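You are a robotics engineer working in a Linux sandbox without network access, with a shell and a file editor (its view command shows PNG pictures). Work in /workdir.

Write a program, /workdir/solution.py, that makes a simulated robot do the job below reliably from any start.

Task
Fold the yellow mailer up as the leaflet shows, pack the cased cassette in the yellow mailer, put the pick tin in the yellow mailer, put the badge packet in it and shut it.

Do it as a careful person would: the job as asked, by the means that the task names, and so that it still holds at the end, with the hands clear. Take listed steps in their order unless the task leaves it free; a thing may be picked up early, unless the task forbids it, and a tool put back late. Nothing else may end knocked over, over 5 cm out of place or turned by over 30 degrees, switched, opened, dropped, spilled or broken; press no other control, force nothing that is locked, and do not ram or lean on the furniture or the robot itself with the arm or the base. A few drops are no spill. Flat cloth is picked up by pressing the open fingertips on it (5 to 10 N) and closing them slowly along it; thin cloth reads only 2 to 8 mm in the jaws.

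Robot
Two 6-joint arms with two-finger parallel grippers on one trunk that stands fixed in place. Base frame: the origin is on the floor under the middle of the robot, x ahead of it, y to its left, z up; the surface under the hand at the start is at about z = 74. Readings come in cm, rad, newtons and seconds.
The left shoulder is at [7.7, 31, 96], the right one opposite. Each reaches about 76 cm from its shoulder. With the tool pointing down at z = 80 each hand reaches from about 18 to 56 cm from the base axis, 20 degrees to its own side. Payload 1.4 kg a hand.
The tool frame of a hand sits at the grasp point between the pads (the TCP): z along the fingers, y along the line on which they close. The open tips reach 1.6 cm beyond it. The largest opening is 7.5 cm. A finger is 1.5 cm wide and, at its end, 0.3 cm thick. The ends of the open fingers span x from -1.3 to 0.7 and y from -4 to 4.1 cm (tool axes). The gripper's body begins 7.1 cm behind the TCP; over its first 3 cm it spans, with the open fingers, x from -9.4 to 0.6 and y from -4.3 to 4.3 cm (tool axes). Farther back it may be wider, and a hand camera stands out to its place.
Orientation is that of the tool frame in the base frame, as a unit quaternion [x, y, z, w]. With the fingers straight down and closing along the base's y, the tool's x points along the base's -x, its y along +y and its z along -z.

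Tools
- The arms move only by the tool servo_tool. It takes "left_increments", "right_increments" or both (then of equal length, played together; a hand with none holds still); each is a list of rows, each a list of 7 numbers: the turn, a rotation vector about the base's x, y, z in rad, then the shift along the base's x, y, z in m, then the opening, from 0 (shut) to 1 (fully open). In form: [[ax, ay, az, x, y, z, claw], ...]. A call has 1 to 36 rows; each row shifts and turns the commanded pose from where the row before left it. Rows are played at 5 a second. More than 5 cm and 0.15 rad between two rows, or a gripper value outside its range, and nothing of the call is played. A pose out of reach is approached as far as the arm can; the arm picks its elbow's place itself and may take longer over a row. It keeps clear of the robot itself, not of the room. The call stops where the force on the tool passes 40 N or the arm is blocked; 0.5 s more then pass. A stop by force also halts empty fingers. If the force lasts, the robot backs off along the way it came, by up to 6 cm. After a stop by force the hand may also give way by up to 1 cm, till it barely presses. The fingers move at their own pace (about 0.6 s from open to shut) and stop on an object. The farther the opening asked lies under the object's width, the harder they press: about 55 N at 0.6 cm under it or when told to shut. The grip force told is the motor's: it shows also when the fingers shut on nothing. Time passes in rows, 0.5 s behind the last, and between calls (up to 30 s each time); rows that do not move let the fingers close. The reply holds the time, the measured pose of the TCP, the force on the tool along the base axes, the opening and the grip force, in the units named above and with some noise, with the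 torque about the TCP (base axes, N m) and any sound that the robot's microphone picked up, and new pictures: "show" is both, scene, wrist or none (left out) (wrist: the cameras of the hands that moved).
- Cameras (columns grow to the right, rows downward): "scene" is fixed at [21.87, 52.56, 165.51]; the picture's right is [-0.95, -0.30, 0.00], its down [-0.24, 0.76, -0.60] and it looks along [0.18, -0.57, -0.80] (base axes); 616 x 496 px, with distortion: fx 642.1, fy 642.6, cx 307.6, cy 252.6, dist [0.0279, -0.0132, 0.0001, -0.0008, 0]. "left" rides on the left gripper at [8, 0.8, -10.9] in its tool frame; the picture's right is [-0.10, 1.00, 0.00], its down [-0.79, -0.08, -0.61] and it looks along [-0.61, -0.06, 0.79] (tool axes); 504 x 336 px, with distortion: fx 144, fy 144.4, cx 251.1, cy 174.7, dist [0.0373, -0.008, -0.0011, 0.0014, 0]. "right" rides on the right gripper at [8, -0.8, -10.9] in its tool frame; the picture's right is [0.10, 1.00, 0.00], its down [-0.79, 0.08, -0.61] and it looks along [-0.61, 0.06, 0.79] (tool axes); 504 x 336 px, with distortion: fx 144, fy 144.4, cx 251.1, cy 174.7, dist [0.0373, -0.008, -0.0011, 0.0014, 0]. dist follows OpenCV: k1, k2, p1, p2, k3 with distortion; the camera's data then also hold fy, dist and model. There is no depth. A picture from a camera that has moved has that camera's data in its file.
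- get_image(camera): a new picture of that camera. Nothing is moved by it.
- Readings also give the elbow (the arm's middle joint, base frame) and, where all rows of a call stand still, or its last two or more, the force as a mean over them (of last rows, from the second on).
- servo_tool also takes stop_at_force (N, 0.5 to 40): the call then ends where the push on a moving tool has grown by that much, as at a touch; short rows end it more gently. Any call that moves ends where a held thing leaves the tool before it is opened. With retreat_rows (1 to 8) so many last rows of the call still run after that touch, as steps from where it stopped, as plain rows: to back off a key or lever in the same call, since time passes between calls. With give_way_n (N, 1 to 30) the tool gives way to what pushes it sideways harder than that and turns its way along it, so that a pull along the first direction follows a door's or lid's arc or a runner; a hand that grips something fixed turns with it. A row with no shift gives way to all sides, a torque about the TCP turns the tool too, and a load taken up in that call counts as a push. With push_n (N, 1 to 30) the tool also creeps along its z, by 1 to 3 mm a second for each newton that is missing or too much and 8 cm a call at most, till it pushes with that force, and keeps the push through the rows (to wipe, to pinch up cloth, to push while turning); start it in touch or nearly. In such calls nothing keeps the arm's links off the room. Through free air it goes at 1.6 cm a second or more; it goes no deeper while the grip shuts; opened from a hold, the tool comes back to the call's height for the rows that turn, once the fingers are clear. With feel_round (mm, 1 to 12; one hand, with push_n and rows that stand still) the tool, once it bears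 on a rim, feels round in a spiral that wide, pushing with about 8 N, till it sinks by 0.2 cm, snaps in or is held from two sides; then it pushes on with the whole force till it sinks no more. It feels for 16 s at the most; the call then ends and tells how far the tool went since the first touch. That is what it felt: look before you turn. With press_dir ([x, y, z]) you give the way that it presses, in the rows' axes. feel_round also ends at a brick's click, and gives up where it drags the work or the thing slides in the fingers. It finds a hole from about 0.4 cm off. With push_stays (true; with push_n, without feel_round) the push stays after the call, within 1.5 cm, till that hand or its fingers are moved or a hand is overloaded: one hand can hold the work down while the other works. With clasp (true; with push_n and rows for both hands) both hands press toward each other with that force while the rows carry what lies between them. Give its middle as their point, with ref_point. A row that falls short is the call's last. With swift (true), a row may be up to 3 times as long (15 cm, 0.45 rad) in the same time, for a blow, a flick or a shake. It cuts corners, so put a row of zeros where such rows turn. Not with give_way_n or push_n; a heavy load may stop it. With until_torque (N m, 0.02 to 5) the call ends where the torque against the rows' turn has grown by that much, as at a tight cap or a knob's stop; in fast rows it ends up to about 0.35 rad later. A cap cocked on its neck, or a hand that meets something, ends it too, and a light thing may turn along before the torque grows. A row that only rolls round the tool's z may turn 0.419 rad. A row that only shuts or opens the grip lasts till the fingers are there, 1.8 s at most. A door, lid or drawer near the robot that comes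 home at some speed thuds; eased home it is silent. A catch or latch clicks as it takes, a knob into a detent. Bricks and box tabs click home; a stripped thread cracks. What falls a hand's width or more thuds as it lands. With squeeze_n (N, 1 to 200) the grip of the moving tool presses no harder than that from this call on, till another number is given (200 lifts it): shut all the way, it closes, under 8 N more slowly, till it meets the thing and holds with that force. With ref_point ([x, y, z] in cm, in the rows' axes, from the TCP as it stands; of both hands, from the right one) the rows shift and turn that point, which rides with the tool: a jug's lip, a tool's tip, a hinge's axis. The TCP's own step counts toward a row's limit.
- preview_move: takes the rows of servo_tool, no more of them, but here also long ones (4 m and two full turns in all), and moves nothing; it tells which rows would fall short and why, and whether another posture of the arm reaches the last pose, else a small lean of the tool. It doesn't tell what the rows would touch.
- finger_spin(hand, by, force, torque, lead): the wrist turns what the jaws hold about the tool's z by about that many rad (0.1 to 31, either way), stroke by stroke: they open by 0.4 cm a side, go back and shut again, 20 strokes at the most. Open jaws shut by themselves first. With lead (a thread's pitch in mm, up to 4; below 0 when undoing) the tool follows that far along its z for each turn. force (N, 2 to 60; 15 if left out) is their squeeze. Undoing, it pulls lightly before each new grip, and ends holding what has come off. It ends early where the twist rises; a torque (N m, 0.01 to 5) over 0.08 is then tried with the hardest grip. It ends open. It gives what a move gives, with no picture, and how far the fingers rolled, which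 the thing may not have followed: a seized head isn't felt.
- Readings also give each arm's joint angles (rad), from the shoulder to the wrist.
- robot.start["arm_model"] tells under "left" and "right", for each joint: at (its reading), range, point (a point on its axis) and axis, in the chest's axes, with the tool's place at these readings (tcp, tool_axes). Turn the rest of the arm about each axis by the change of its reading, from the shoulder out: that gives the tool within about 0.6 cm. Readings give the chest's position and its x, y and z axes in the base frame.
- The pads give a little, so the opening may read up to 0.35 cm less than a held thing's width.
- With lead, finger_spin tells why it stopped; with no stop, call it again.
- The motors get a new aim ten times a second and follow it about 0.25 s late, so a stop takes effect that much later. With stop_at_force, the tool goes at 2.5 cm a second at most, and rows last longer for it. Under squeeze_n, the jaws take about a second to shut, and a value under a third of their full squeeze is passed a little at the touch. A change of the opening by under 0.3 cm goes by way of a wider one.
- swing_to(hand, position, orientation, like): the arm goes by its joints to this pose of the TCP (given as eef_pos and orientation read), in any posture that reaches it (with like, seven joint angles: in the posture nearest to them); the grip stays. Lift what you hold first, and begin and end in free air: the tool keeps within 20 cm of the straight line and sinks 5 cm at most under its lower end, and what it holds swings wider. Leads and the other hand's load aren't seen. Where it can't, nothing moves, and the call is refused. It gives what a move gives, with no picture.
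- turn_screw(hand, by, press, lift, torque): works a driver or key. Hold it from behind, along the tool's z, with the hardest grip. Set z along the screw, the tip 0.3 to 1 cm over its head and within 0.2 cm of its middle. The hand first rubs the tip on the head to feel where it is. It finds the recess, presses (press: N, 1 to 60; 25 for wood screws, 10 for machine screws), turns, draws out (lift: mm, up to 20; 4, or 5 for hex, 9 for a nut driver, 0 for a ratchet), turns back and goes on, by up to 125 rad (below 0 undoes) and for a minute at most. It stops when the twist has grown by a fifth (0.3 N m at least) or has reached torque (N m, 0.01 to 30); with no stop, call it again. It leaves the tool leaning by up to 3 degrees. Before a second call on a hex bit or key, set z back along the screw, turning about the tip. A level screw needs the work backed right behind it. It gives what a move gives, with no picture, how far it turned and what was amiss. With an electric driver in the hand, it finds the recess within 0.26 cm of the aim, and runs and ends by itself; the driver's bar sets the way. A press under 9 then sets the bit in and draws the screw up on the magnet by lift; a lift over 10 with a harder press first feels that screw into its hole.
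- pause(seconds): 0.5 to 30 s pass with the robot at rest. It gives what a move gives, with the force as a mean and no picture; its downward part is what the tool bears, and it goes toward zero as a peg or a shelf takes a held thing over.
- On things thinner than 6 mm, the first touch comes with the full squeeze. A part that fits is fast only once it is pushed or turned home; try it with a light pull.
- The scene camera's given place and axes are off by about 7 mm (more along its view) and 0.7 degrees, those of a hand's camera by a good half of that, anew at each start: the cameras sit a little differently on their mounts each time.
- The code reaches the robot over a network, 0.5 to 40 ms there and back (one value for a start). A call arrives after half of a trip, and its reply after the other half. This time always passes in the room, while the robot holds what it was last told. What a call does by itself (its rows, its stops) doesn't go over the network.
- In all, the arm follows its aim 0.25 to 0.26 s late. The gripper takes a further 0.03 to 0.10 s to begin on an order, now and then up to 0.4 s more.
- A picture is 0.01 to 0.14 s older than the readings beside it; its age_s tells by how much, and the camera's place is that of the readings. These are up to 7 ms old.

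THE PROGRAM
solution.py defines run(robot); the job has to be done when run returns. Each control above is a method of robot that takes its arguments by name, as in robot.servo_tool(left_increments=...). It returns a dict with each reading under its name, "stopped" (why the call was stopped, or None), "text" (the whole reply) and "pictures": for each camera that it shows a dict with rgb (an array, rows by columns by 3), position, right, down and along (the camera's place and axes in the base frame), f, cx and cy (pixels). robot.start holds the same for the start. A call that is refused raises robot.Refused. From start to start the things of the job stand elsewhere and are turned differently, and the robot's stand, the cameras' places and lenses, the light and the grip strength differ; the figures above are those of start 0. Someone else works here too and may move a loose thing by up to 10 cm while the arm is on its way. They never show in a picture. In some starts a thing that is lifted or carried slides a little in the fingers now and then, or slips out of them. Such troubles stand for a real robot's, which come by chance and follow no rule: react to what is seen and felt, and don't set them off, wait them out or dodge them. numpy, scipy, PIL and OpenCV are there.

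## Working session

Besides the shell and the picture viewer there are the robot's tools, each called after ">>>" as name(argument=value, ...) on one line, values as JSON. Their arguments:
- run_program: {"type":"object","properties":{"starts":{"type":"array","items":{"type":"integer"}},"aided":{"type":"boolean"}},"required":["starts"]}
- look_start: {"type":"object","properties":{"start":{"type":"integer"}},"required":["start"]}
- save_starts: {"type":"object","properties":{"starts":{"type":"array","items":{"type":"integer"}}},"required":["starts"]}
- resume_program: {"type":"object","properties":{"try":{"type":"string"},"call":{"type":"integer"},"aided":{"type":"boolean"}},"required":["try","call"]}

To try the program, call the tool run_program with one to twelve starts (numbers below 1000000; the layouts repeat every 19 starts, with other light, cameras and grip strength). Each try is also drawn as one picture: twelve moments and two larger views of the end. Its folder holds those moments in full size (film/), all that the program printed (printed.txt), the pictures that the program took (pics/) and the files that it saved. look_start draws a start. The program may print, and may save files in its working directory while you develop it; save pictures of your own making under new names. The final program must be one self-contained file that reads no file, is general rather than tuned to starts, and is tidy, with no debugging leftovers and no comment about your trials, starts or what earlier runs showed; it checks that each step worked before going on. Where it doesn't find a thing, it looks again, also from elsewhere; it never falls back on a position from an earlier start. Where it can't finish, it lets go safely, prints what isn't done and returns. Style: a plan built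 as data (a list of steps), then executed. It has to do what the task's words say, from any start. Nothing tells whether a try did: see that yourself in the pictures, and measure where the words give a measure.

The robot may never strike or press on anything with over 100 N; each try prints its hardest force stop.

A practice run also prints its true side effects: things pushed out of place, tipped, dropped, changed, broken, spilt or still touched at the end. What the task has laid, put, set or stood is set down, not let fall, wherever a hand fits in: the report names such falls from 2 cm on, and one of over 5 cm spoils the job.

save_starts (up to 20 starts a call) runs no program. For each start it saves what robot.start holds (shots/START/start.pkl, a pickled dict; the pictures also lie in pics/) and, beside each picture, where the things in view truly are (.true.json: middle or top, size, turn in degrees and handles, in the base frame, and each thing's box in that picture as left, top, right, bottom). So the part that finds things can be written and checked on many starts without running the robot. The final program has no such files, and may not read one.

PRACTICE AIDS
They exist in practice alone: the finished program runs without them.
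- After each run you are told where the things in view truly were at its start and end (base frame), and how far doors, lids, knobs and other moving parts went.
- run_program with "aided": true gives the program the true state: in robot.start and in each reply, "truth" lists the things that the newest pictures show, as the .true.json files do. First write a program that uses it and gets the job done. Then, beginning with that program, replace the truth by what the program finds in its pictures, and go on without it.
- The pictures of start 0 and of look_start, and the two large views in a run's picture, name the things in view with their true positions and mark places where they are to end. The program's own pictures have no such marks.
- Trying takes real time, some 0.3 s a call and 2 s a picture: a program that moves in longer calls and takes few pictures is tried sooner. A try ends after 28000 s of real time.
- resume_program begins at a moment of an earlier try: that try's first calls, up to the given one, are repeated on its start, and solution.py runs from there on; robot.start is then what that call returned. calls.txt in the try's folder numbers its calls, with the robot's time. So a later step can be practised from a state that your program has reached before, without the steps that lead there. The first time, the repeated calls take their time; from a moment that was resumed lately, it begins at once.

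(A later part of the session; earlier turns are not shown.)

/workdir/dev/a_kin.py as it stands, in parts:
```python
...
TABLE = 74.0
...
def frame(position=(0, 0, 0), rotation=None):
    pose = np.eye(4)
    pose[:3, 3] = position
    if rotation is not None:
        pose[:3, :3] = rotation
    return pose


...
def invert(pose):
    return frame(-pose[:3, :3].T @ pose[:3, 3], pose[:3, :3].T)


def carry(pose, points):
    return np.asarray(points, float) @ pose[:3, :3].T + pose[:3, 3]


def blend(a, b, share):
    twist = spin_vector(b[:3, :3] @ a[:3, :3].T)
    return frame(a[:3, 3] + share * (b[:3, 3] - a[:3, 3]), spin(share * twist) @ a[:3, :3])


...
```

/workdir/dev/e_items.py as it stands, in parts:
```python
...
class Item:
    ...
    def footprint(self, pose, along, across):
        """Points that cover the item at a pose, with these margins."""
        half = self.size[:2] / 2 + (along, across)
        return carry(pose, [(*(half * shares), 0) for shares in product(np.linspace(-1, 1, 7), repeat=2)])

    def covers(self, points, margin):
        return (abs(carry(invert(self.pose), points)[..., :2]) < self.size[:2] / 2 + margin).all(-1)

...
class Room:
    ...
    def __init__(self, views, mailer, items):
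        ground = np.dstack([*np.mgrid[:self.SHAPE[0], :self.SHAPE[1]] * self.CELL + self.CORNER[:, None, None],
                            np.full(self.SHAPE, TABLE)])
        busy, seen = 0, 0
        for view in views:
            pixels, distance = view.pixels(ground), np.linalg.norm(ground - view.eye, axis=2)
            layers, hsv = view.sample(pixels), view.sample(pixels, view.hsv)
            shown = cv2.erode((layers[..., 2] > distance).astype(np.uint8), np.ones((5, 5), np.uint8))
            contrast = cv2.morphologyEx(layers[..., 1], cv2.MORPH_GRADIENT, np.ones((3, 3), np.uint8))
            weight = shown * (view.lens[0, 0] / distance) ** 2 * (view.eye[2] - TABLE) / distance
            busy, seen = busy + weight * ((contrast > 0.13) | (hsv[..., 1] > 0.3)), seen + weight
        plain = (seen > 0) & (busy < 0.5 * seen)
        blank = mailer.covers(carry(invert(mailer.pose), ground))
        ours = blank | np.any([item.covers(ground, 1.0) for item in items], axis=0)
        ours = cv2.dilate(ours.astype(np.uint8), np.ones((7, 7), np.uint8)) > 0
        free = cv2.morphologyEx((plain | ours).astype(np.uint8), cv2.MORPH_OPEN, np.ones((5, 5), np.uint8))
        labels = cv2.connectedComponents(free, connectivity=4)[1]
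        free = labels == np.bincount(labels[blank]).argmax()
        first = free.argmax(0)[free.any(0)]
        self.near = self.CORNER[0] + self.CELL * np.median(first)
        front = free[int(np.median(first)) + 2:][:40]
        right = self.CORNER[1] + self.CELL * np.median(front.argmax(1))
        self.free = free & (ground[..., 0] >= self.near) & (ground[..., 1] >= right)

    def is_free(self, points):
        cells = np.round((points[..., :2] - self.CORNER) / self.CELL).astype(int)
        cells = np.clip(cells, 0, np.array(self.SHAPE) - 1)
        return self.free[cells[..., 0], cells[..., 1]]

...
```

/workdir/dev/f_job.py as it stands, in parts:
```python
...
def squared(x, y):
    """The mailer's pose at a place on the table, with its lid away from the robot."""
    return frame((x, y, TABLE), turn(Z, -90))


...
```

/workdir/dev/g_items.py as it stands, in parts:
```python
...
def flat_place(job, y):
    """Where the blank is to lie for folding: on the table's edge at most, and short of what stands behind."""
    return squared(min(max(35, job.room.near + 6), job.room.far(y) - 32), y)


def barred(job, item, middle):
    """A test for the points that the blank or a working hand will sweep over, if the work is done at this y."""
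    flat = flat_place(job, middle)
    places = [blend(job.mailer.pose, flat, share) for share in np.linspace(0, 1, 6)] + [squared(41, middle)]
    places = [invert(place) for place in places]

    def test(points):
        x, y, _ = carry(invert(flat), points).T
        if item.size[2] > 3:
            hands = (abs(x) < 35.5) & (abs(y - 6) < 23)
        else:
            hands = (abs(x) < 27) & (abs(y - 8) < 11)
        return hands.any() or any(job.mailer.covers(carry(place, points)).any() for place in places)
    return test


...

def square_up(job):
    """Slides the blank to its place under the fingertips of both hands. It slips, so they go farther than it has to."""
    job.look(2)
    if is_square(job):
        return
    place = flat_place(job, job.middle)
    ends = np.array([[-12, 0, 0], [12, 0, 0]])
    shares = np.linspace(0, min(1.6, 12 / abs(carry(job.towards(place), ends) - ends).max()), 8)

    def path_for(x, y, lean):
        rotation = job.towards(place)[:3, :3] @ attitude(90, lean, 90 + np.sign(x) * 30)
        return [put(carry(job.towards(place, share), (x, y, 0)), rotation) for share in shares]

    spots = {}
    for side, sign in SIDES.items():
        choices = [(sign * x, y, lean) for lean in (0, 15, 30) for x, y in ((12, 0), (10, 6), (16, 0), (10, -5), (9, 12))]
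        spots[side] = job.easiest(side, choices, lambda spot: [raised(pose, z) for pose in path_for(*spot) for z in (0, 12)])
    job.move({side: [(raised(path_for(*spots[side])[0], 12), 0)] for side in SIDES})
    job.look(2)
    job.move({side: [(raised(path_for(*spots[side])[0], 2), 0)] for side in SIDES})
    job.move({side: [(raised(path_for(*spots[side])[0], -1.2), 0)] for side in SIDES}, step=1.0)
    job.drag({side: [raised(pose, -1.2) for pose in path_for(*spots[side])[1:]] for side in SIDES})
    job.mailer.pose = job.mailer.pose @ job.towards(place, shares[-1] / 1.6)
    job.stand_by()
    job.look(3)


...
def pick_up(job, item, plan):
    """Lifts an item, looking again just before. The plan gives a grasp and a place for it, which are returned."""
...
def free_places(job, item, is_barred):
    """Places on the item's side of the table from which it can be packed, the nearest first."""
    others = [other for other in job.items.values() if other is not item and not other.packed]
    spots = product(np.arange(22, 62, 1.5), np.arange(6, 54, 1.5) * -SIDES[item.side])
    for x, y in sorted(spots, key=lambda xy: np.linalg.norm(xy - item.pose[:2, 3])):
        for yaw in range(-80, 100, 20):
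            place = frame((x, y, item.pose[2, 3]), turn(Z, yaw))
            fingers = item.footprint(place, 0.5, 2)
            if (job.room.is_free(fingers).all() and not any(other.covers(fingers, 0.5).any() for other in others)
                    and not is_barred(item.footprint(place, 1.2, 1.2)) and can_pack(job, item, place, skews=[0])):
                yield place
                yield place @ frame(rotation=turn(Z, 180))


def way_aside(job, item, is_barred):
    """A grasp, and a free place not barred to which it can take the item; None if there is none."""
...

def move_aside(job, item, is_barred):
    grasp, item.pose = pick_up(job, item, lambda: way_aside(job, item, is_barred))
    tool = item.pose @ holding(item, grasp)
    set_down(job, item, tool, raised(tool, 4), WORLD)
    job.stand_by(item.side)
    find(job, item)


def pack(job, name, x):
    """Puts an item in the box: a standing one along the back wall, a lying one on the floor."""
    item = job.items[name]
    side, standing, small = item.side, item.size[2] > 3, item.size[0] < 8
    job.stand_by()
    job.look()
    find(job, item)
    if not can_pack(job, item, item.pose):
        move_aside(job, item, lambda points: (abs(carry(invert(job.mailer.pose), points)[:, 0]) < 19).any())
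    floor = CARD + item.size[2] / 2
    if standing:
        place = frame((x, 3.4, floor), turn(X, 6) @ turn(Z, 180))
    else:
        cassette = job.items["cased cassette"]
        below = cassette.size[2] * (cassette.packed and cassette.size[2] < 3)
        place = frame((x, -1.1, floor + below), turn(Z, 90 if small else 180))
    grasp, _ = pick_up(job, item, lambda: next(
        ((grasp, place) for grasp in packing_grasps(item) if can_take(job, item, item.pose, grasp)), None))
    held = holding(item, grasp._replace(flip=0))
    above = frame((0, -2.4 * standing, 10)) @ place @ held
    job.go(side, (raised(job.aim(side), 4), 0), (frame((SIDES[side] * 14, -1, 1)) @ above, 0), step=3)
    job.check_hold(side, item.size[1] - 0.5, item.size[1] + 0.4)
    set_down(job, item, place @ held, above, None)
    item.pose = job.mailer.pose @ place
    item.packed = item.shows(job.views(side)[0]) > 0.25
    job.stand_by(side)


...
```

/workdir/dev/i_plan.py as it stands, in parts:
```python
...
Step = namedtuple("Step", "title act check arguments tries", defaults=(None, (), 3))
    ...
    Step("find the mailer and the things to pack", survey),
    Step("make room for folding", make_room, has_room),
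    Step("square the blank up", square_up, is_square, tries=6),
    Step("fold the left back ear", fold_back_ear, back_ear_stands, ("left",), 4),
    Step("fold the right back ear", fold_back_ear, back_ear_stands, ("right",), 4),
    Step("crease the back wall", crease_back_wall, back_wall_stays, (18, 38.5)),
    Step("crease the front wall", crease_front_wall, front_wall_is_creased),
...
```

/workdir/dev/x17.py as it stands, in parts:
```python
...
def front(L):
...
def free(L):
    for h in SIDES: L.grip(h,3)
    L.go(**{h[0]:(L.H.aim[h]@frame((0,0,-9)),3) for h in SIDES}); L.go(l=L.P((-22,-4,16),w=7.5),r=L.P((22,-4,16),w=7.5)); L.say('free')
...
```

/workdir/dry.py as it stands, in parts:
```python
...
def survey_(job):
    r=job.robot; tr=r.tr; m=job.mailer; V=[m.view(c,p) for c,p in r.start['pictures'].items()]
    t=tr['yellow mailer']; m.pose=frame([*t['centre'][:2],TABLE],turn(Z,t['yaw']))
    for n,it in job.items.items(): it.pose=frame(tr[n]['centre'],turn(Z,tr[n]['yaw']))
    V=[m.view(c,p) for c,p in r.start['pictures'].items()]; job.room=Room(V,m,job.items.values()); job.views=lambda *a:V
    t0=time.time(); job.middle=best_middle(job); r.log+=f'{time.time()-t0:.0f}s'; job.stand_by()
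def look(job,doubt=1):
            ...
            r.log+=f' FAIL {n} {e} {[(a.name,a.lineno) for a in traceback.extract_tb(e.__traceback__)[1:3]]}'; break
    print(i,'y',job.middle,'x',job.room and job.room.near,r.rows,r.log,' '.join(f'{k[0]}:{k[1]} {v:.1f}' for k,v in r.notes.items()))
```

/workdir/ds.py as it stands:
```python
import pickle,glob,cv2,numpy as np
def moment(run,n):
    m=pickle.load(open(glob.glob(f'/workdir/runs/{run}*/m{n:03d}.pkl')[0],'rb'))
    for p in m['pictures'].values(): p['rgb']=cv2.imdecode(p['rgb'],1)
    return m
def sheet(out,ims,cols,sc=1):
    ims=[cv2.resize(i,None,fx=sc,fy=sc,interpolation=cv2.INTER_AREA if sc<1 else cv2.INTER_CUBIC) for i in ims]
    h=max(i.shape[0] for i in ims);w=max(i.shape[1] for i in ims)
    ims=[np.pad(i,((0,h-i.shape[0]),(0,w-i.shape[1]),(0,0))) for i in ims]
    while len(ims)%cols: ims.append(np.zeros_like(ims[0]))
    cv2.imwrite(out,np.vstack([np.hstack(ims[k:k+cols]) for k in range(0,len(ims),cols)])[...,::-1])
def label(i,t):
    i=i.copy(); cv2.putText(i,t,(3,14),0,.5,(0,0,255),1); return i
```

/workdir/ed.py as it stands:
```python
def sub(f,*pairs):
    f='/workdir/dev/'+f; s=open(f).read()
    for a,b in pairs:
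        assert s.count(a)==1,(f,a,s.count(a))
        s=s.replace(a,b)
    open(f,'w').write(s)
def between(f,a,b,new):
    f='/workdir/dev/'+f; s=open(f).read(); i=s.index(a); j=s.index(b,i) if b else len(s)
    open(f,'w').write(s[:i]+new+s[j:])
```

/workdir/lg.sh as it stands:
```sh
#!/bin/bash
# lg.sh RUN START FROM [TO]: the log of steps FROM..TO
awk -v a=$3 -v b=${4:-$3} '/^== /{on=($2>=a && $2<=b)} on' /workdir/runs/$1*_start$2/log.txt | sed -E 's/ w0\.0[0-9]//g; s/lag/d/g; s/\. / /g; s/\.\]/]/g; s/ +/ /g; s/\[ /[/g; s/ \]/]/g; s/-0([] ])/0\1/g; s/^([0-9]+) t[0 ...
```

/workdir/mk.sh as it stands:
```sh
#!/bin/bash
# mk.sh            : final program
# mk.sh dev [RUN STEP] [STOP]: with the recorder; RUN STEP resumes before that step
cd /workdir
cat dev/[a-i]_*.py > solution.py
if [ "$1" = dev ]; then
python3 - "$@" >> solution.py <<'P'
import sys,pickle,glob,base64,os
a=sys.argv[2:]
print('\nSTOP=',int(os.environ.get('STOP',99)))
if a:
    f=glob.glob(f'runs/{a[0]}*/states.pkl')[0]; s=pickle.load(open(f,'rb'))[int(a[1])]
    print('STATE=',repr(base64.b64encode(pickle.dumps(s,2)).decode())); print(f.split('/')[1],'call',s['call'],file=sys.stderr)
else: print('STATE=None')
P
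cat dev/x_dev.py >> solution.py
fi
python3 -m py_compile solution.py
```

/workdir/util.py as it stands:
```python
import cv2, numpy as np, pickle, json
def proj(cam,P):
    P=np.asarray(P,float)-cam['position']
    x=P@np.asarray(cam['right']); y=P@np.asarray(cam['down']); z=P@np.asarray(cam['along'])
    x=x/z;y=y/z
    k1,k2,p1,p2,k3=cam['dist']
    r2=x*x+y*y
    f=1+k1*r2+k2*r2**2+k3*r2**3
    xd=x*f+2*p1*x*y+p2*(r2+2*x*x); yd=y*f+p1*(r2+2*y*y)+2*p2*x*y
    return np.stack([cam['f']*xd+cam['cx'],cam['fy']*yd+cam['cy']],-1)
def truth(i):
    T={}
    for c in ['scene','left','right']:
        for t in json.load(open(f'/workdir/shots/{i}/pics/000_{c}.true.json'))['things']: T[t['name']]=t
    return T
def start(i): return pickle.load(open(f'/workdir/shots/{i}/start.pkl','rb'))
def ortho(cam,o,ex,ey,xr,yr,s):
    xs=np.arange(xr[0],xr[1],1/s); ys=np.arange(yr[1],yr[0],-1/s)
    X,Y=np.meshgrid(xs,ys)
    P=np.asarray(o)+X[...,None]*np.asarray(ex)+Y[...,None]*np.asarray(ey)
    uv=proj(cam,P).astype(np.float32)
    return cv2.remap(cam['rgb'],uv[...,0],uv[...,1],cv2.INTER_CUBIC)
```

View /workdir/v.png

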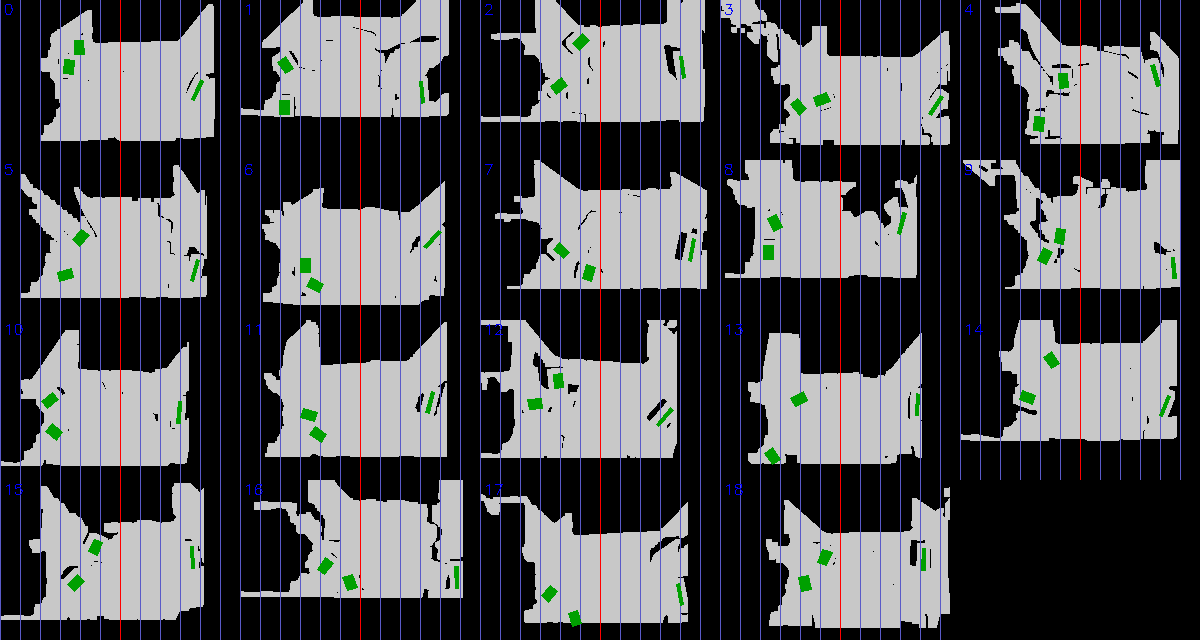

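```bash
cd /workdir && python3 - <<'E'
from ed import *
between('g_items.py','def barred','def square_up','''# Where the leaning hands pass low over the table, as (half width, from y, to y) in the blank's frame.
SWEPT_LOW = [(27, -3, 19)]
SWEPT_TALL = {"ears": [(35.5, 8.5, 29), (29.5, -1.5, 9), (26.5, -16, 0)], "walls": [(36.5, -16, 9), (22, 0, 33)]}


def barred(job, item, middle, stages):
    """A test for the points that the blank or a hand will sweep over in these stages of the work at this y."""
    flat = flat_place(job, middle)
    places = [blend(job.mailer.pose, flat, share) for share in np.linspace(0, 1, 6)] + [squared(41, middle)]
    places = [invert(place) for place in places]
    swept = [area for stage in stages for area in SWEPT_TALL[stage]] if item.size[2] > 3 else SWEPT_LOW

    def test(points):
        x, y, _ = carry(invert(flat), points).T
        return (any(np.any((abs(x) < half) & (low < y) & (y < high)) for half, low, high in swept)
                or any(job.mailer.covers(carry(place, points)).any() for place in places))
    return test


def in_the_way(job, middle, stage, margin):
    """The items that have to be moved before a stage, the outermost first."""
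    items = [item for item in job.items.values() if (stage == "ears" or item.size[2] > 3)
             and barred(job, item, middle, [stage])(item.footprint(item.pose, margin, margin))]
    return sorted(items, key=lambda item: -abs(item.pose[1, 3] - middle))


def way_out(job, item, middle, stage):
    """A way to take an item to where it can stay for the rest of the folding, or at least for this stage."""
    lasting = stage == "ears" and item.size[2] > 3 and way_aside(job, item, barred(job, item, middle, SWEPT_TALL))
    return lasting or way_aside(job, item, barred(job, item, middle, [stage]))


def best_middle(job):
    """The y for the folding that needs few things moved, with a place for each of them."""
    def trouble(middle):
        moves = len(in_the_way(job, middle, "ears", 1) + in_the_way(job, middle, "walls", 1))
        return 12 * moves + abs(middle - job.mailer.pose[1, 3]) + abs(middle + 4)

    def homeless(middle):
        poses, count = {item: item.pose for item in job.items.values()}, 0
        for item in in_the_way(job, middle, "ears", 0.5):
            way = way_out(job, item, middle, "ears")
            count += way is None
            item.pose = way[1] if way else item.pose
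        for item, pose in poses.items():
            item.pose = pose
        return count

    counts = {}
    for middle in sorted(range(-12, 5, 2), key=trouble):
        counts[middle] = homeless(middle)
        if not counts[middle]:
            break
    return min(counts, key=counts.get)


def make_room(job, stage):
    for item in in_the_way(job, job.middle, stage, 0.5):
        move_aside(job, item, lambda: way_out(job, item, job.middle, stage))


def has_room(job, stage):
    return not in_the_way(job, job.middle, stage, -0.5)


''')
sub('g_items.py',
("""def move_aside(job, item, is_barred):
    grasp, item.pose = pick_up(job, item, lambda: way_aside(job, item, is_barred))
""","""def move_aside(job, item, plan):
    grasp, item.pose = pick_up(job, item, plan)
"""),
("""        move_aside(job, item, lambda points: (abs(carry(invert(job.mailer.pose), points)[:, 0]) < 19).any())
""","""        box = invert(job.mailer.pose)
        move_aside(job, item, lambda: way_aside(job, item, lambda points: (abs(carry(box, points)[:, 0]) < 19).any()))
"""),
("""            if (job.room.is_free(fingers).all() and not any""","""            if (job.room.is_free(fingers).all() and item.footprint(place, 0, 0)[:, 1].min() > job.room.right
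                    and not any"""))
sub('e_items.py',
("""        front = free[int(np.median(first)) + 2:][:40]
        right = self.CORNER[1] + self.CELL * np.median(front.argmax(1))
        self.free = free & (ground[..., 0] >= self.near) & (ground[..., 1] >= right)
""","""        self.free = free & (ground[..., 0] >= self.near)
        # The table's right edge shows poorly, so only what the things stand on now is trusted.
        self.right = min(item.footprint(item.pose, 0.3, 0.3)[:, 1].min() for item in items)
"""))
sub('i_plan.py',
("""    Step("make room for folding", make_room, has_room),
""","""    Step("make room for folding", make_room, has_room, ("ears",)),
"""),
("""    Step("crease the back wall",""","""    Step("make room for rolling the walls", make_room, has_room, ("walls",)),
    Step("crease the back wall","""))
E
(python3 dry.py 0 1 2 3 4 5 6 7 8 9 > o1.txt & python3 dry.py 10 11 12 13 14 15 16 17 18 > o2.txt; wait); cat o1.txt o2.txt | sed 's/\. / /g; s/\.\]/]/g; s/  */ /g; s/19:room r 1..//; s/ lean / L/g' | cut -c1-330
```

```text
0 y -3 x 19.5 1565 11s [cassette [ 45 -39]->[ 36 -39] L0] [cassette [ 36 -39]->[ 51 -36] L0] [tin [65 20]->[48 21] L40] 
1 y -3 x 31.5 1552 25s [cassette [ 44 -31]->[ 39 -32] L0] [cassette [ 39 -32]->[ 51 -27] L0] 
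2 y -3 x 29.0 1643 31s [cassette [ 56 -41]->[ 35 -41] L15] [tin [47 21]->[39 26] L0] [cassette [ 36 -40]->[ 48 -38] L0] [packet [68 10]->[60 21] L48] 
3 y -3 x 17.5 1521 2s [tin [40 9]->[46 20] L0] [cassette [ 37 -48]->[ 45 -43] L0] 
4 y -3 x 18.0 1609 34s [cassette [ 52 -38]->[ 35 -39] L15] [packet [28 20]->[51 27] L0] [tin [49 8]->[60 32] L30] [cassette [ 36 -39]->[ 51 -37] L0] 
5 y -3 x 21.0 1516 1s [packet [51 20]->[51 26] L0] [cassette [ 35 -38]->[ 52 -36] L0] 
6 y -3 x 17.5 1585 12s [cassette [ 50 -36]->[ 33 -38] L0] [tin [27 22]->[27 24] L0] [cassette [ 33 -38]->[ 49 -36] L0] 
7 y -3 x 25.5 1562 4s [tin [45 19]->[36 26] L0] [packet [34 5]->[58 20] L0] 
8 y -3 x 31.0 1610 37s [cassette [ 57 -31]->[ 38 -32] L30] [tin [58 32]->[59 33] L15] [cassette [ 39 -32]->[ 49 -27] L0] 
9 y -3 x 25.5 1511 4s [packet [42 17]->[31 23] L0] [tin [51 10]->[59 10] L30] 
10 y -3 x 17.0 1567 58s [cassette [ 44 -30]->[ 33 -30] L0] [packet [34 33]->[34 33] L0] [cassette [ 33 -30]->[ 49 -28] L0] 
11 y -3 x 21.5 1616 49s [cassette [ 49 -35]->[ 36 -36] L0] [tin [42 25]->[43 27] L0] [packet [33 21]->[30 26] L0] [cassette [ 35 -36]->[ 55 -36] L15] 
12 y -3 x 21.0 1549 14s [cassette [ 41 -32]->[ 30 -33] L0] [cassette [ 30 -33]->[ 54 -32] L0] 
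13 y -3 x 18.0 1556 1s [tin [50 20]->[55 21] L0] [packet [22 34]->[24 32] L20] 
14 y -3 x 29.5 1540 4s [packet [51 26]->[59 26] L15] [tin [69 14]->[51 21] L48] 
15 y -3 x 20.0 1547 43s [packet [39 22]->[54 22] L0] [tin [56 13]->[60 26] L30] 
16 y -8 x 31.0 51 55s [tin [47 17]->[39 24] L0] FAIL 1 there is no way to move the badge packet [('make_room', 100), ('move_aside', 245)] 
17 y -3 x 18.5 1551 6s [packet [33 25]->[52 30] L0] [tin [21 13]->[55 20] L20] 
18 y -3 x 16.0 1535 4s [tin [38 18]->[25 26] L0] [packet [51 8]->[56 15] L15] 
```

```bash
cd /workdir && python3 - <<'E'
from ed import *
sub('g_items.py',
("""def make_room(job, stage):
    for item in in_the_way(job, job.middle, stage, 0.5):
        move_aside(job, item, lambda: way_out(job, item, job.middle, stage))
""","""def make_room(job, stage):
    for item in in_the_way(job, job.middle, stage, 0.5):
        if way_out(job, item, job.middle, stage):
            move_aside(job, item, lambda: way_out(job, item, job.middle, stage))
"""),
("""    return not in_the_way(job, job.middle, stage, -0.5)
""","""    return not any(way_out(job, item, job.middle, stage) for item in in_the_way(job, job.middle, stage, -0.5))
"""),
("""        for yaw in range(-80, 100, 20):
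""","""        centre = np.array([[x, y, TABLE]])
        if not job.room.is_free(centre).all() or is_barred(centre):
            continue
        for yaw in range(-80, 100, 20):
"""))
s=open('dry.py').read()
s=s.replace("r.log+=f'{time.time()-t0:.0f}s';","r.log+=f'mid {job.middle} {time.time()-t0:.0f}s';").replace("'y',job.middle,","")
open('dry.py','w').write(s)
E
(python3 dry.py 1 2 8 > o1.txt & python3 dry.py 10 11 16 > o2.txt; wait); cat o1.txt o2.txt | sed 's/\. / /g; s/\.\]/]/g; s/  */ /g; s/19:room r 1..//; s/ lean / L/g' | cut -c1-230; ./mk.sh dev
```

```text
1 x 31.5 1556 mid 2 3s [cassette [ 44 -31]->[ 39 -32] L0] [cassette [ 39 -32]->[ 51 -27] L0] 
2 x 29.0 1643 mid -6 7s [cassette [ 56 -41]->[ 35 -41] L15] [tin [47 21]->[39 26] L0] [cassette [ 36 -40]->[ 48 -38] L0] [packet [68 10]->[60 21] L48] 
8 x 31.0 1608 mid 4 4s [cassette [ 57 -31]->[ 38 -32] L30] [tin [58 32]->[59 33] L15] [cassette [ 39 -32]->[ 49 -27] L0] 
10 x 17.0 1568 mid 2 9s [cassette [ 44 -30]->[ 33 -30] L0] [packet [34 33]->[34 33] L0] [cassette [ 33 -30]->[ 49 -28] L0] 
11 x 21.5 1616 mid -4 9s [cassette [ 49 -35]->[ 36 -36] L0] [tin [42 25]->[43 27] L0] [packet [33 21]->[30 26] L0] [cassette [ 35 -36]->[ 55 -36] L15] 
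16 x 31.0 1459 mid -8 9s [tin [47 17]->[39 24] L0] 
```

>>> run_program(starts=[20,21,29,35], aided=true)

```text
start 20: the program ran to its end; ended at 80 s after 95 calls; force stops 0; side effects: none; picture: runs/071_start20/film.png
truly, at the start (base frame, cm): yellow mailer middle [42.7, 8.6, 74.1], turned -105.0 degrees; cased cassette middle [43.9, -31.1, 77.4], turned 5.0 degrees; yellow mailer inside top [43.1, 8.5, 74.3], turned -105.0 degrees; pick tin middle [57.3, 37.4, 74.8], turned 33.0 degrees; badge packet middle [36.1, 37.6, 74.8], turned -1.0 degrees; yellow mailer right front ear middle [30.7, -0.3, 74.1], turned to -0.0 degrees (shut 90.0, open 0.0); yellow mailer left front ear middle [36.6, 22.3, 74.1], turned to -0.0 degrees (shut 90.0, open 0.0); yellow mailer right outer wall middle [39.5, -3.9, 74.1], turned to -0.0 degrees (shut 90.0, open 0.0); yellow mailer front wall middle [33.5, 11.0, 74.1], turned to -0.0 degrees (shut 90.0, open 0.0); yellow mailer right wall top middle [38.5, -7.8, 74.1], turned to 0.0 degrees (shut 90.0, open 0.0); yellow mailer right inner wall middle [37.5, -11.6, 74.1], turned to 0.0 degrees (shut 90.0, open 0.0); yellow mailer left outer wall middle [46.0, 21.2, 74.1], turned to -0.0 degrees (shut 90.0, open 0.0); yellow mailer left wall top middle [47.0, 25.1, 74.1], turned to 0.0 degrees (shut 90.0, open 0.0); yellow mailer left inner wall middle [48.0, 28.9, 74.1], turned to 0.0 degrees (shut 90.0, open 0.0); yellow mailer right back ear middle [48.9, -5.0, 74.1], turned to 0.0 degrees (shut 90.0, open 0.0); purple plug middle [43.4, 46.1, 74.6], turned 0.0 degrees
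truly, at the end (base frame, cm): yellow mailer middle [42.7, 8.6, 74.1], turned -105.0 degrees; cased cassette middle [43.9, -31.1, 77.4], turned 5.0 degrees; yellow mailer inside top [43.1, 8.5, 74.3], turned -105.0 degrees; pick tin middle [57.3, 37.4, 74.8], turned 33.0 degrees; badge packet middle [36.1, 37.6, 74.8], turned -1.0 degrees; yellow mailer left front ear middle [36.6, 22.3, 74.1], turned to -0.0 degrees (shut 90.0, open 0.0); yellow mailer right inner wall middle [37.5, -11.6, 74.1], turned to 0.0 degrees (shut 90.0, open 0.0); yellow mailer left outer wall middle [46.0, 21.2, 74.1], turned to -0.0 degrees (shut 90.0, open 0.0); yellow mailer front wall middle [33.5, 11.0, 74.1], turned to -0.0 degrees (shut 90.0, open 0.0); yellow mailer left wall top middle [47.0, 25.1, 74.1], turned to 0.0 degrees (shut 90.0, open 0.0); yellow mailer right wall top middle [38.5, -7.8, 74.1], turned to 0.0 degrees (shut 90.0, open 0.0); yellow mailer left inner wall middle [48.0, 28.9, 74.1], turned to 0.0 degrees (shut 90.0, open 0.0); yellow mailer right outer wall middle [39.5, -3.9, 74.1], turned to -0.0 degrees (shut 90.0, open 0.0); yellow mailer right front ear middle [30.7, -0.3, 74.1], turned to -0.0 degrees (shut 90.0, open 0.0); yellow mailer left back ear middle [54.8, 17.5, 74.1], turned to 0.0 degrees (shut 90.0, open 0.0); yellow mailer right back ear middle [48.9, -5.0, 74.1], turned to 0.0 degrees (shut 90.0, open 0.0)
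truly, parts that move: yellow mailer right front ear turns from 90 (shut) to 0 (open) degrees: -0 at the start, -0 to -0 on the way, -0 at the end; yellow mailer left front ear turns from 90 (shut) to 0 (open) degrees: -0 at the start, -0 to -0 on the way, -0 at the end; yellow mailer right outer wall turns from 90 (shut) to 0 (open) degrees: -0 at the start, -0 to -0 on the way, -0 at the end; yellow mailer front wall turns from 90 (shut) to 0 (open) degrees: -0 at the start, -0 to -0 on the way, -0 at the end; yellow mailer right wall top turns from 90 (shut) to 0 (open) degrees: 0 at the start, 0 to 0 on the way, 0 at the end; yellow mailer right inner wall turns from 90 (shut) to 0 (open) degrees: 0 at the start, 0 to 0 on the way, 0 at the end; yellow mailer left outer wall turns from 90 (shut) to 0 (open) degrees: -0 at the start, -0 to -0 on the way, -0 at the end; yellow mailer left wall top turns from 90 (shut) to 0 (open) degrees: 0 at the start, 0 to 0 on the way, 0 at the end
Trouble (make room for folding): the cased cassette keeps moving.
Trouble (make room for folding): the cased cassette keeps moving.
Trouble (make room for folding): the cased cassette keeps moving.
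FAILED at 1 make room for folding t 80.4

start 21: the program ran to its end; ended at 97 s after 95 calls; force stops 0; side effects: none; picture: runs/071_start21/film.png
truly, at the start (base frame, cm): yellow mailer middle [39.2, -10.0, 74.1], turned -94.0 degrees; cased cassette middle [56.4, -41.2, 77.4], turned 9.0 degrees; yellow mailer inside top [39.6, -10.0, 74.3], turned -94.0 degrees; pick tin middle [47.0, 20.6, 74.8], turned 130.0 degrees; badge packet middle [68.9, 9.6, 74.8], turned -46.0 degrees; yellow mailer right outer wall middle [38.2, -23.0, 74.1], turned to -0.0 degrees (shut 90.0, open 0.0); yellow mailer right front ear middle [28.9, -20.9, 74.1], turned to -0.0 degrees (shut 90.0, open 0.0); yellow mailer right wall top middle [37.9, -27.0, 74.1], turned to 0.0 degrees (shut 90.0, open 0.0); yellow mailer front wall middle [29.7, -9.3, 74.1], turned to -0.0 degrees (shut 90.0, open 0.0); yellow mailer right back ear middle [47.7, -22.3, 74.1], turned to 0.0 degrees (shut 90.0, open 0.0); yellow mailer right inner wall middle [37.6, -30.9, 74.1], turned to 0.0 degrees (shut 90.0, open 0.0); yellow mailer back wall middle [48.7, -10.7, 74.1], turned to -0.0 degrees (shut 90.0, open 0.0); red plug middle [34.4, 37.1, 74.6], turned 0.0 degrees; yellow plug middle [37.4, 36.8, 74.6], turned 0.0 degrees; yellow mailer left front ear middle [30.7, 2.3, 74.1], turned to -0.0 degrees (shut 90.0, open 0.0); yellow mailer left outer wall middle [40.2, 2.9, 74.1], turned to -0.0 degrees (shut 90.0, open 0.0)
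truly, at the end (base frame, cm): yellow mailer middle [39.2, -10.0, 74.1], turned -94.0 degrees; cased cassette middle [56.4, -41.2, 77.4], turned 9.0 degrees; yellow mailer inside top [39.6, -10.0, 74.3], turned -94.0 degrees; pick tin middle [47.0, 20.6, 74.8], turned 130.0 degrees; badge packet middle [68.9, 9.6, 74.8], turned -46.0 degrees; yellow mailer right inner wall middle [37.6, -30.9, 74.1], turned to 0.0 degrees (shut 90.0, open 0.0); yellow mailer right wall top middle [37.9, -27.0, 74.1], turned to 0.0 degrees (shut 90.0, open 0.0); yellow mailer left inner wall middle [40.8, 10.8, 74.1], turned to 0.0 degrees (shut 90.0, open 0.0); yellow mailer right outer wall middle [38.2, -23.0, 74.1], turned to -0.0 degrees (shut 90.0, open 0.0); yellow mailer left wall top middle [40.5, 6.9, 74.1], turned to 0.0 degrees (shut 90.0, open 0.0); yellow mailer right front ear middle [28.9, -20.9, 74.1], turned to -0.0 degrees (shut 90.0, open 0.0); yellow mailer left front ear middle [30.7, 2.3, 74.1], turned to -0.0 degrees (shut 90.0, open 0.0); yellow mailer left outer wall middle [40.2, 2.9, 74.1], turned to -0.0 degrees (shut 90.0, open 0.0); yellow mailer right back ear middle [47.7, -22.3, 74.1], turned to 0.0 degrees (shut 90.0, open 0.0); yellow mailer front wall middle [29.7, -9.3, 74.1], turned to -0.0 degrees (shut 90.0, open 0.0); purple plug middle [43.4, 31.1, 74.6], turned 0.0 degrees
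truly, parts that move: yellow mailer right outer wall turns from 90 (shut) to 0 (open) degrees: -0 at the start, -0 to -0 on the way, -0 at the end; yellow mailer right front ear turns from 90 (shut) to 0 (open) degrees: -0 at the start, -0 to -0 on the way, -0 at the end; yellow mailer right wall top turns from 90 (shut) to 0 (open) degrees: 0 at the start, 0 to 0 on the way, 0 at the end; yellow mailer front wall turns from 90 (shut) to 0 (open) degrees: -0 at the start, -0 to -0 on the way, -0 at the end; yellow mailer right back ear turns from 90 (shut) to 0 (open) degrees: 0 at the start, 0 to 0 on the way, 0 at the end; yellow mailer right inner wall turns from 90 (shut) to 0 (open) degrees: 0 at the start, 0 to 0 on the way, 0 at the end; yellow mailer back wall turns from 90 (shut) to 0 (open) degrees: -0 at the start, -0 to -0 on the way, -0 at the end; yellow mailer left front ear turns from 90 (shut) to 0 (open) degrees: -0 at the start, -0 to -0 on the way, -0 at the end
Trouble (make room for folding): the cased cassette keeps moving.
Trouble (make room for folding): the cased cassette keeps moving.
Trouble (make room for folding): the cased cassette keeps moving.
FAILED at 1 make room for folding t 96.7

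start 29: the program ran to its end; ended at 133 s after 112 calls; force stops 0; side effects: none; picture: runs/071_start29/film.png
truly, at the start (base frame, cm): yellow mailer middle [27.3, 4.9, 74.1], turned -65.0 degrees; cased cassette middle [43.7, -29.6, 77.4], turned -3.0 degrees; yellow mailer inside top [27.6, 5.1, 74.3], turned -65.0 degrees; pick tin middle [49.7, 34.9, 74.8], turned -50.0 degrees; badge packet middle [34.1, 32.8, 74.8], turned -130.0 degrees; yellow mailer right outer wall middle [32.7, -6.9, 74.1], turned to -0.0 degrees (shut 90.0, open 0.0); yellow mailer right front ear middle [23.6, -9.6, 74.1], turned to -0.0 degrees (shut 90.0, open 0.0); yellow mailer right wall top middle [34.4, -10.5, 74.1], turned to 0.0 degrees (shut 90.0, open 0.0); yellow mailer front wall middle [18.6, 0.9, 74.1], turned to -0.0 degrees (shut 90.0, open 0.0); yellow mailer right inner wall middle [36.1, -14.0, 74.1], turned to 0.0 degrees (shut 90.0, open 0.0); yellow mailer right back ear middle [40.7, -1.7, 74.1], turned to 0.0 degrees (shut 90.0, open 0.0); yellow mailer back wall middle [36.0, 9.0, 74.1], turned to -0.0 degrees (shut 90.0, open 0.0); yellow mailer left back ear middle [30.9, 19.5, 74.1], turned to 0.0 degrees (shut 90.0, open 0.0); yellow mailer left lid wing middle [39.9, 22.8, 74.1], turned to 0.0 degrees (shut 90.0, open 0.0); yellow mailer left wall top middle [20.2, 20.4, 74.1], turned to 0.0 degrees (shut 90.0, open 0.0); yellow mailer left outer wall middle [21.8, 16.7, 74.1], turned to -0.0 degrees (shut 90.0, open 0.0)
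truly, at the end (base frame, cm): yellow mailer middle [27.3, 4.9, 74.1], turned -65.0 degrees; cased cassette middle [43.7, -29.6, 77.4], turned -3.0 degrees; yellow mailer inside top [27.6, 5.1, 74.3], turned -65.0 degrees; pick tin middle [49.7, 34.9, 74.8], turned -50.0 degrees; badge packet middle [34.1, 32.8, 74.8], turned -130.0 degrees; yellow mailer right inner wall middle [36.1, -14.0, 74.1], turned to 0.0 degrees (shut 90.0, open 0.0); yellow mailer right wall top middle [34.4, -10.5, 74.1], turned to 0.0 degrees (shut 90.0, open 0.0); yellow mailer left lid wing middle [39.9, 22.8, 74.1], turned to 0.0 degrees (shut 90.0, open 0.0); yellow mailer left back ear middle [30.9, 19.5, 74.1], turned to 0.0 degrees (shut 90.0, open 0.0); yellow mailer right outer wall middle [32.7, -6.9, 74.1], turned to -0.0 degrees (shut 90.0, open 0.0); yellow mailer right front ear middle [23.6, -9.6, 74.1], turned to -0.0 degrees (shut 90.0, open 0.0); yellow mailer left wall top middle [20.2, 20.4, 74.1], turned to 0.0 degrees (shut 90.0, open 0.0); yellow mailer left outer wall middle [21.8, 16.7, 74.1], turned to -0.0 degrees (shut 90.0, open 0.0); yellow mailer left inner wall middle [18.5, 23.9, 74.1], turned to 0.0 degrees (shut 90.0, open 0.0); yellow mailer right back ear middle [40.7, -1.7, 74.1], turned to 0.0 degrees (shut 90.0, open 0.0); yellow mailer lid middle [44.5, 12.9, 74.1], turned to -0.0 degrees (shut 90.0, open 0.0)
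truly, parts that move: yellow mailer right outer wall turns from 90 (shut) to 0 (open) degrees: -0 at the start, -0 to -0 on the way, -0 at the end; yellow mailer right front ear turns from 90 (shut) to 0 (open) degrees: -0 at the start, -0 to -0 on the way, -0 at the end; yellow mailer right wall top turns from 90 (shut) to 0 (open) degrees: 0 at the start, 0 to 0 on the way, 0 at the end; yellow mailer front wall turns from 90 (shut) to 0 (open) degrees: -0 at the start, -0 to -0 on the way, -0 at the end; yellow mailer right inner wall turns from 90 (shut) to 0 (open) degrees: 0 at the start, 0 to 0 on the way, 0 at the end; yellow mailer right back ear turns from 90 (shut) to 0 (open) degrees: 0 at the start, 0 to 0 on the way, 0 at the end; yellow mailer back wall turns from 90 (shut) to 0 (open) degrees: -0 at the start, -0 to -0 on the way, -0 at the end; yellow mailer left back ear turns from 90 (shut) to 0 (open) degrees: 0 at the start, 0 to 0 on the way, 0 at the end
Trouble (make room for folding): the cased cassette keeps moving.
Trouble (make room for folding): the cased cassette keeps moving.
Trouble (make room for folding): the cased cassette keeps moving.
FAILED at 1 make room for folding t 133.3

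start 35: the program ran to its end; ended at 452 s after 345 calls; force stops 0; side effects: none; picture: runs/071_start35/film.png
truly, at the start (base frame, cm): yellow mailer middle [46.2, -18.3, 74.1], turned -103.0 degrees; cased cassette middle [41.1, -48.4, 77.4], turned 2.0 degrees; yellow mailer inside top [46.6, -18.4, 74.3], turned -103.0 degrees; pick tin middle [46.8, 17.3, 74.8], turned 143.0 degrees; badge packet middle [38.8, 5.0, 74.8], turned 20.0 degrees; yellow mailer right front ear middle [34.5, -27.6, 74.1], turned to -0.0 degrees (shut 90.0, open 0.0); yellow mailer front wall middle [37.0, -16.2, 74.1], turned to -0.0 degrees (shut 90.0, open 0.0); yellow mailer right outer wall middle [43.3, -31.0, 74.1], turned to -0.0 degrees (shut 90.0, open 0.0); yellow mailer right wall top middle [42.5, -34.9, 74.1], turned to 0.0 degrees (shut 90.0, open 0.0); yellow mailer right inner wall middle [41.6, -38.7, 74.1], turned to 0.0 degrees (shut 90.0, open 0.0); yellow mailer left front ear middle [39.7, -4.9, 74.1], turned to -0.0 degrees (shut 90.0, open 0.0); yellow mailer right back ear middle [52.8, -31.7, 74.1], turned to 0.0 degrees (shut 90.0, open 0.0); yellow mailer left wall top middle [50.0, -1.7, 74.1], turned to 0.0 degrees (shut 90.0, open 0.0); yellow mailer left inner wall middle [50.9, 2.1, 74.1], turned to 0.0 degrees (shut 90.0, open 0.0); yellow mailer left outer wall middle [49.1, -5.6, 74.1], turned to -0.0 degrees (shut 90.0, open 0.0); yellow mailer back wall middle [55.6, -20.4, 74.1], turned to -0.0 degrees (shut 90.0, open 0.0)
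truly, at the end (base frame, cm): yellow mailer middle [38.1, -17.7, 74.1], turned -86.0 degrees; cased cassette middle [41.1, -48.4, 77.4], turned 2.0 degrees; yellow mailer inside top [38.5, -17.7, 74.3], turned -86.0 degrees; pick tin middle [43.5, 21.3, 74.8], turned 179.0 degrees; badge packet middle [34.5, 21.3, 74.8], turned 1.0 degrees; yellow mailer right inner wall middle [39.0, -30.4, 83.2], turned to 21.7 degrees (shut 90.0, open 0.0); yellow mailer right lid wing middle [46.2, -28.0, 87.1], turned to 0.0 degrees (shut 90.0, open 0.0); yellow mailer right wall top middle [39.2, -32.1, 79.7], turned to 50.5 degrees (shut 90.0, open 0.0); yellow mailer right front ear middle [35.2, -27.0, 77.9], turned to 89.3 degrees (shut 90.0, open 0.0); yellow mailer right outer wall middle [39.0, -29.6, 76.7], turned to 44.9 degrees (shut 90.0, open 0.0); yellow mailer right back ear middle [42.4, -26.4, 77.9], turned to 88.6 degrees (shut 90.0, open 0.0); yellow mailer lid middle [45.4, -17.1, 87.1], turned to -0.2 degrees (shut 90.0, open 0.0); yellow mailer tuck flap middle [46.4, -17.0, 96.1], turned to -0.0 degrees (shut 90.0, open 0.0); yellow mailer front wall middle [31.8, -18.2, 77.8], turned to 84.3 degrees (shut 90.0, open 0.0); yellow mailer left lid wing middle [44.6, -6.2, 87.1], turned to 0.0 degrees (shut 90.0, open 0.0); yellow mailer back wall middle [44.3, -17.2, 77.8], turned to 83.6 degrees (shut 90.0, open 0.0)
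truly, parts that move: yellow mailer right front ear turns from 90 (shut) to 0 (open) degrees: -0 at the start, -23.1 to 165.1 on the way, 89.3 at the end; yellow mailer front wall turns from 90 (shut) to 0 (open) degrees: -0 at the start, -0 to 144.9 on the way, 84.3 at the end; yellow mailer right outer wall turns from 90 (shut) to 0 (open) degrees: -0 at the start, -0.1 to 90.6 on the way, 44.9 at the end; yellow mailer right wall top turns from 90 (shut) to 0 (open) degrees: 0 at the start, -0.3 to 91.5 on the way, 50.5 at the end; yellow mailer right inner wall turns from 90 (shut) to 0 (open) degrees: 0 at the start, -0.2 to 46.5 on the way, 21.7 at the end; yellow mailer left front ear turns from 90 (shut) to 0 (open) degrees: -0 at the start, -23.1 to 166.6 on the way, 89.5 at the end; yellow mailer right back ear turns from 90 (shut) to 0 (open) degrees: 0 at the start, 0 to 172 on the way, 88.6 at the end; yellow mailer left wall top turns from 90 (shut) to 0 (open) degrees: 0 at the start, -0.4 to 88.9 on the way, 83.6 at the end
Not yet done: square the blank up.
Trouble (roll the right wall in): the arms fell short with the left hand.
Trouble (roll the right wall in): the left fingers read 0.0 cm.
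Trouble (roll the right wall in): the left fingers read 0.0 cm.
FAILED at 14 roll the right wall in t 452.1
```

```bash
cd /workdir && for s in 20 21; do ./lg.sh 071 $s 1 1 | cut -c1-150 | head -8; done; ./lg.sh 071 35 13 14 | cut -c1-190 | sed -n '12,48p'
```

```text
== 1 make room for folding call 23 t 15
24 1211>1152 R[38.4 11.2 13.5] d[0.1 0.1 0.1] F[0 -2 -1] w4.96
 FIT cased cassette pics..19 0.08 [42.8 -31.7 77.5 -0.2] size[10.9 1.7 6.9] err[-1.1 -0.6 0 -5.2]
 SEARCH cased cassette pics..21 0.82 [43.3 -32 77.5 5.7] size[10.9 1.7 6.9] err[-0.6 -0.9 0 0.7]
28 1211>1152 R[38.2 11.3 13.5] d[0 0 0] F[0 1 0] w4.96
 FIT cased cassette pics..22 0.06 [42.6 -30.9 77.5 17.2] size[10.9 1.7 6.9] err[-1.3 0.2 0 12.2]
 SEARCH cased cassette pics..24 0.81 [43.2 -32.1 77.5 5.6] size[10.9 1.7 6.9] err[-0.7 -1 0 0.6]
32 1211>1152 R[38.3 11.2 13.5] d[0 0 0.1] F[0 1 1] w4.96
== 1 make room for folding call 23 t 18
24 1211>1152 R[29.5 19.1 14.4] d[-0.1 0 -0.3] F[-1 -3 -1] w5.04
 FIT cased cassette pics..19 0.36 [56.5 -42 77.5 0.7] size[10.9 1.7 6.9] err[0.1 -0.8 0 -8.3]
 SEARCH cased cassette pics..21 0.65 [56.3 -41.7 77.5 -173.9] size[10.9 1.7 6.9] err[-0.1 -0.5 0 -2.9]
28 1211>1152 R[29.8 19.3 14.2] d[0.2 0 -0.2] F[-1 -4 -2] w5.04
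 FIT cased cassette pics..22 0.32 [56.4 -41.8 77.5 -172.5] size[10.9 1.7 6.9] err[0 -0.6 0 -1.5]
 SEARCH cased cassette pics..24 0.64 [56.3 -41.7 77.5 -169.8] size[10.9 1.7 6.9] err[-0.1 -0.5 0.1 1.2]
32 1211>1152 R[29.9 19.3 14.2] d[0.1 -0.1 -0.1] F[-2 -1 0] w5.04
270 1549>1501 R[9.9 3.3 5.1] d[-0.2 -0.3 -0.4] F[-1 0 -1] w0.21 L[-26.8 0.4 8.8] d[0.3 0.1 0.2] F[2 4 -1] | row=8 bw=86 M[38 -11.2 75.5 -91 8]
271 1549>1502 L[-22.3 0.5 1.2] d[0.5 0.1 0.2] F[-2 1 3]
272 1549>1503 R[9.5 3.3 5.1] d[-0.6 -0.3 -0.4] F[3 1 2] w0.21 L[-20 0 4.5] d[0.6 0.5 0.7] F[-1 2 -4] | row=1 lwt=9 liw=8 low=19 M[37.9 -11.7 74.3 -89 1]
273 1549>1504 L[-10 0.5 10.6] d[0.7 0 0.2] F[-1 -2 0] | lwt=5 liw=4 low=79 lbe=88
 LOOK30 pics..114 ok 0.79/528 0.6s M[37 -12.1 74.1 -89.2] err[-0.9 -0.3 -0.2] low=80(79)
277 1549>1510 L[-9 0.7 8.1] d[0.3 -0.2 -0.3] F[-3 -2 0] w6.24 | lwt=33 liw=13 low=90
278 1549>1511 L[-7.6 1 4.4] d[-0.7 -0.4 -1] F[-2 -1 2] w5.55 | lwt=86 liw=50
279 1550>1526 L[-8.5 1.5 4.4] d[-1.4 -0.9 -1.8] F[-1 -1 4] w1.78 | rbe=92 lwt=69 liw=106 M[38.2 -12.4 74.2 -90 1] STOP stopped in row 6 (left hand): the held thing left the tool; the co
280 1550>1526 R[9.4 3.6 5.2] d[-1.2 -0.4 -0.5] F[-1 0 1] w0.21 L[-8.4 1.6 4.5] d[-1.5 -0.9 -1.9] F[5 2 -1] w1.96 STOP stopped in row 2 (left hand): the held thing left the tool; the co
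281 1550>1526 R[8.7 3.5 5.1] d[-0.5 -0.3 -0.4] F[2 0 3] w0.21 L[-9.2 1.2 3.7] d[-0.7 -0.6 -1] F[0 0 2] w1.70 g6 | liw=112 M[38 -11.8 74.1 -90 0]
282 1550>1528 L[-9 1.1 4.1] d[-0.9 -0.5 -1.5] F[-5 -4 7] w1.42 g46 | lwt=61 liw=119
283 1550>1529 L[-8.6 0.9 3.7] d[-0.3 -0.4 -0.7] F[1 1 3] w0.82 g51
284 1550>1531 L[-8.7 0.7 3.5] d[-0.2 -0.1 -0.5] F[-1 -1 0] w0.95 g2 | lwt=68 liw=112
285 1550>1533 L[-8.6 0.9 1] d[-0.3 -0.5 -2] F[-3 -1 10] w0.94 g2 | fw=84 lwt=80 liw=100 !heard: click, click
286 1550>1533 L[-8.5 0.8 1] d[-0.3 -0.7 -2.7] F[-2 -3 13] w0.94 g2
287 1550>1533 L[-8.5 0.8 0.9] d[-0.4 -0.9 -3.3] F[-3 -2 16] w0.94 g2
288 1550>1533 L[-8.5 0.9 0.9] d[-0.4 -1 -4] F[-3 -3 19] w0.95 g2 | lwt=84 liw=96
289 1550>1533 L[-8.4 0.9 0.9] d[-0.4 -1.2 -4.7] F[-5 -4 21] w0.96 g3 | liw=93
290 1550>1533 L[-8.4 0.9 0.8] d[-0.5 -1.5 -5.3] F[-5 -4 25] w1.03 g4 | lwt=89
291 1550>1536 L[-9.1 0.5 1.6] d[0.2 0.1 0.9] F[0 0 -3] w1.04 g4 M[37.4 -11.6 74.3 -86 1]
292 1550>1541 L[-9.1 0.5 2.6] d[0.2 0.1 0.4] F[0 0 0] w2.50
 LOOK31 pics..117 ok 0.77/393 0.4s M[36.7 -11.8 74.2 -86.2] err[-0.8 -0.2 -0.2] 
== 14 roll the right wall in call 295 t 398
296 1555 L[-9.3 2.3 3.7] d[0.3 0.2 0.5] F[3 0 -1] w3.01
297 1556 L[-9.1 2.3 3.8] d[0.1 0.2 0.4] F[1 1 1] w0.87 g52 M[37.4 -11.2 74.3 -86 1]
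298 1557 R[8.5 3.5 5] d[0.1 -0.3 -0.5] F[1 0 0] w2.99
299 1558 R[21.8 -0.1 13.9] d[0.2 0.2 0.1] F[-2 0 -1]
 LOOK32 pics..120 ok 0.80/618 0.3s M[36.7 -11.7 74.1 -86.4] err[-0.7 -0.5 -0.4] 
303 1560>1501 R[26.2 0.4 9] d[0.3 0.1 0] F[-4 -3 -1] L[-10 1.9 3.6] d[0.4 0.6 0.8] F[1 0 0] w0.87 g52 M[36.9 -10.6 75.1 -87 5]
304 1560>1502 R[22.1 0.6 1.5] d[-0.3 0 -0.1] F[3 3 -1]
305 1560>1503 R[20.1 0.9 5] d[-0.7 -0.4 0.2] F[3 1 -1] L[-9.7 2.2 4.2] d[0.9 0.3 0.1] F[-5 -1 1] w0.87 g52 | row=19 rwt=11 riw=10 M[37.2 -10.3 74.5 -87 2]
306 1560>1504 R[9.3 0.6 10.8] d[0 0 0.1] F[2 2 0] | row=85 rwt=5 riw=4
 LOOK33 pics..123 ok 0.81/561 0.5s M[36.5 -10.6 74.3 -86.5] err[-0.7 -0.3 0.5] row=85(85)
310 1560>1510 R[8.6 1 8.3] d[0.1 -0.4 -0.4] F[1 2 1] w6.19 | row=91 rwt=39 riw=14
311 1560>1511 R[7.5 1.2 3.9] d[0.8 -0.6 -0.4] F[0 -1 3] w5.60 | rwt=92 riw=46
312 1561 L[-8.4 2.4 3.9] d[0.6 0.2 0.1] F[-1 -1 1] w2.97 M[37.4 -10.7 74.1 -86 0]
313 1562>962 L[-8.3 2.5 5.4] d[-14.2 -2.6 11.1] F[2 1 0] w2.97 !left hand out of reach, row 1 (row 1: the arm would meet the other arm; short by 2.0 cm an
```

```bash
cd /workdir && ls runs/071_start20/pics | grep png | sed -n 19,22p && python3 - <<'E'
import cv2,glob,numpy as np
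from ds import sheet,label
ims=[]
for s in (20,21,29):
    f=sorted(glob.glob(f'runs/071_start{s}/pics/*_right.png'))[7]; ims.append(label(cv2.imread(f)[...,::-1].copy(),f[-20:]))
sheet('v.png',ims,3)
E
```

```text
021_scene.png
022_right.png
023_left.png
026_right.png
```

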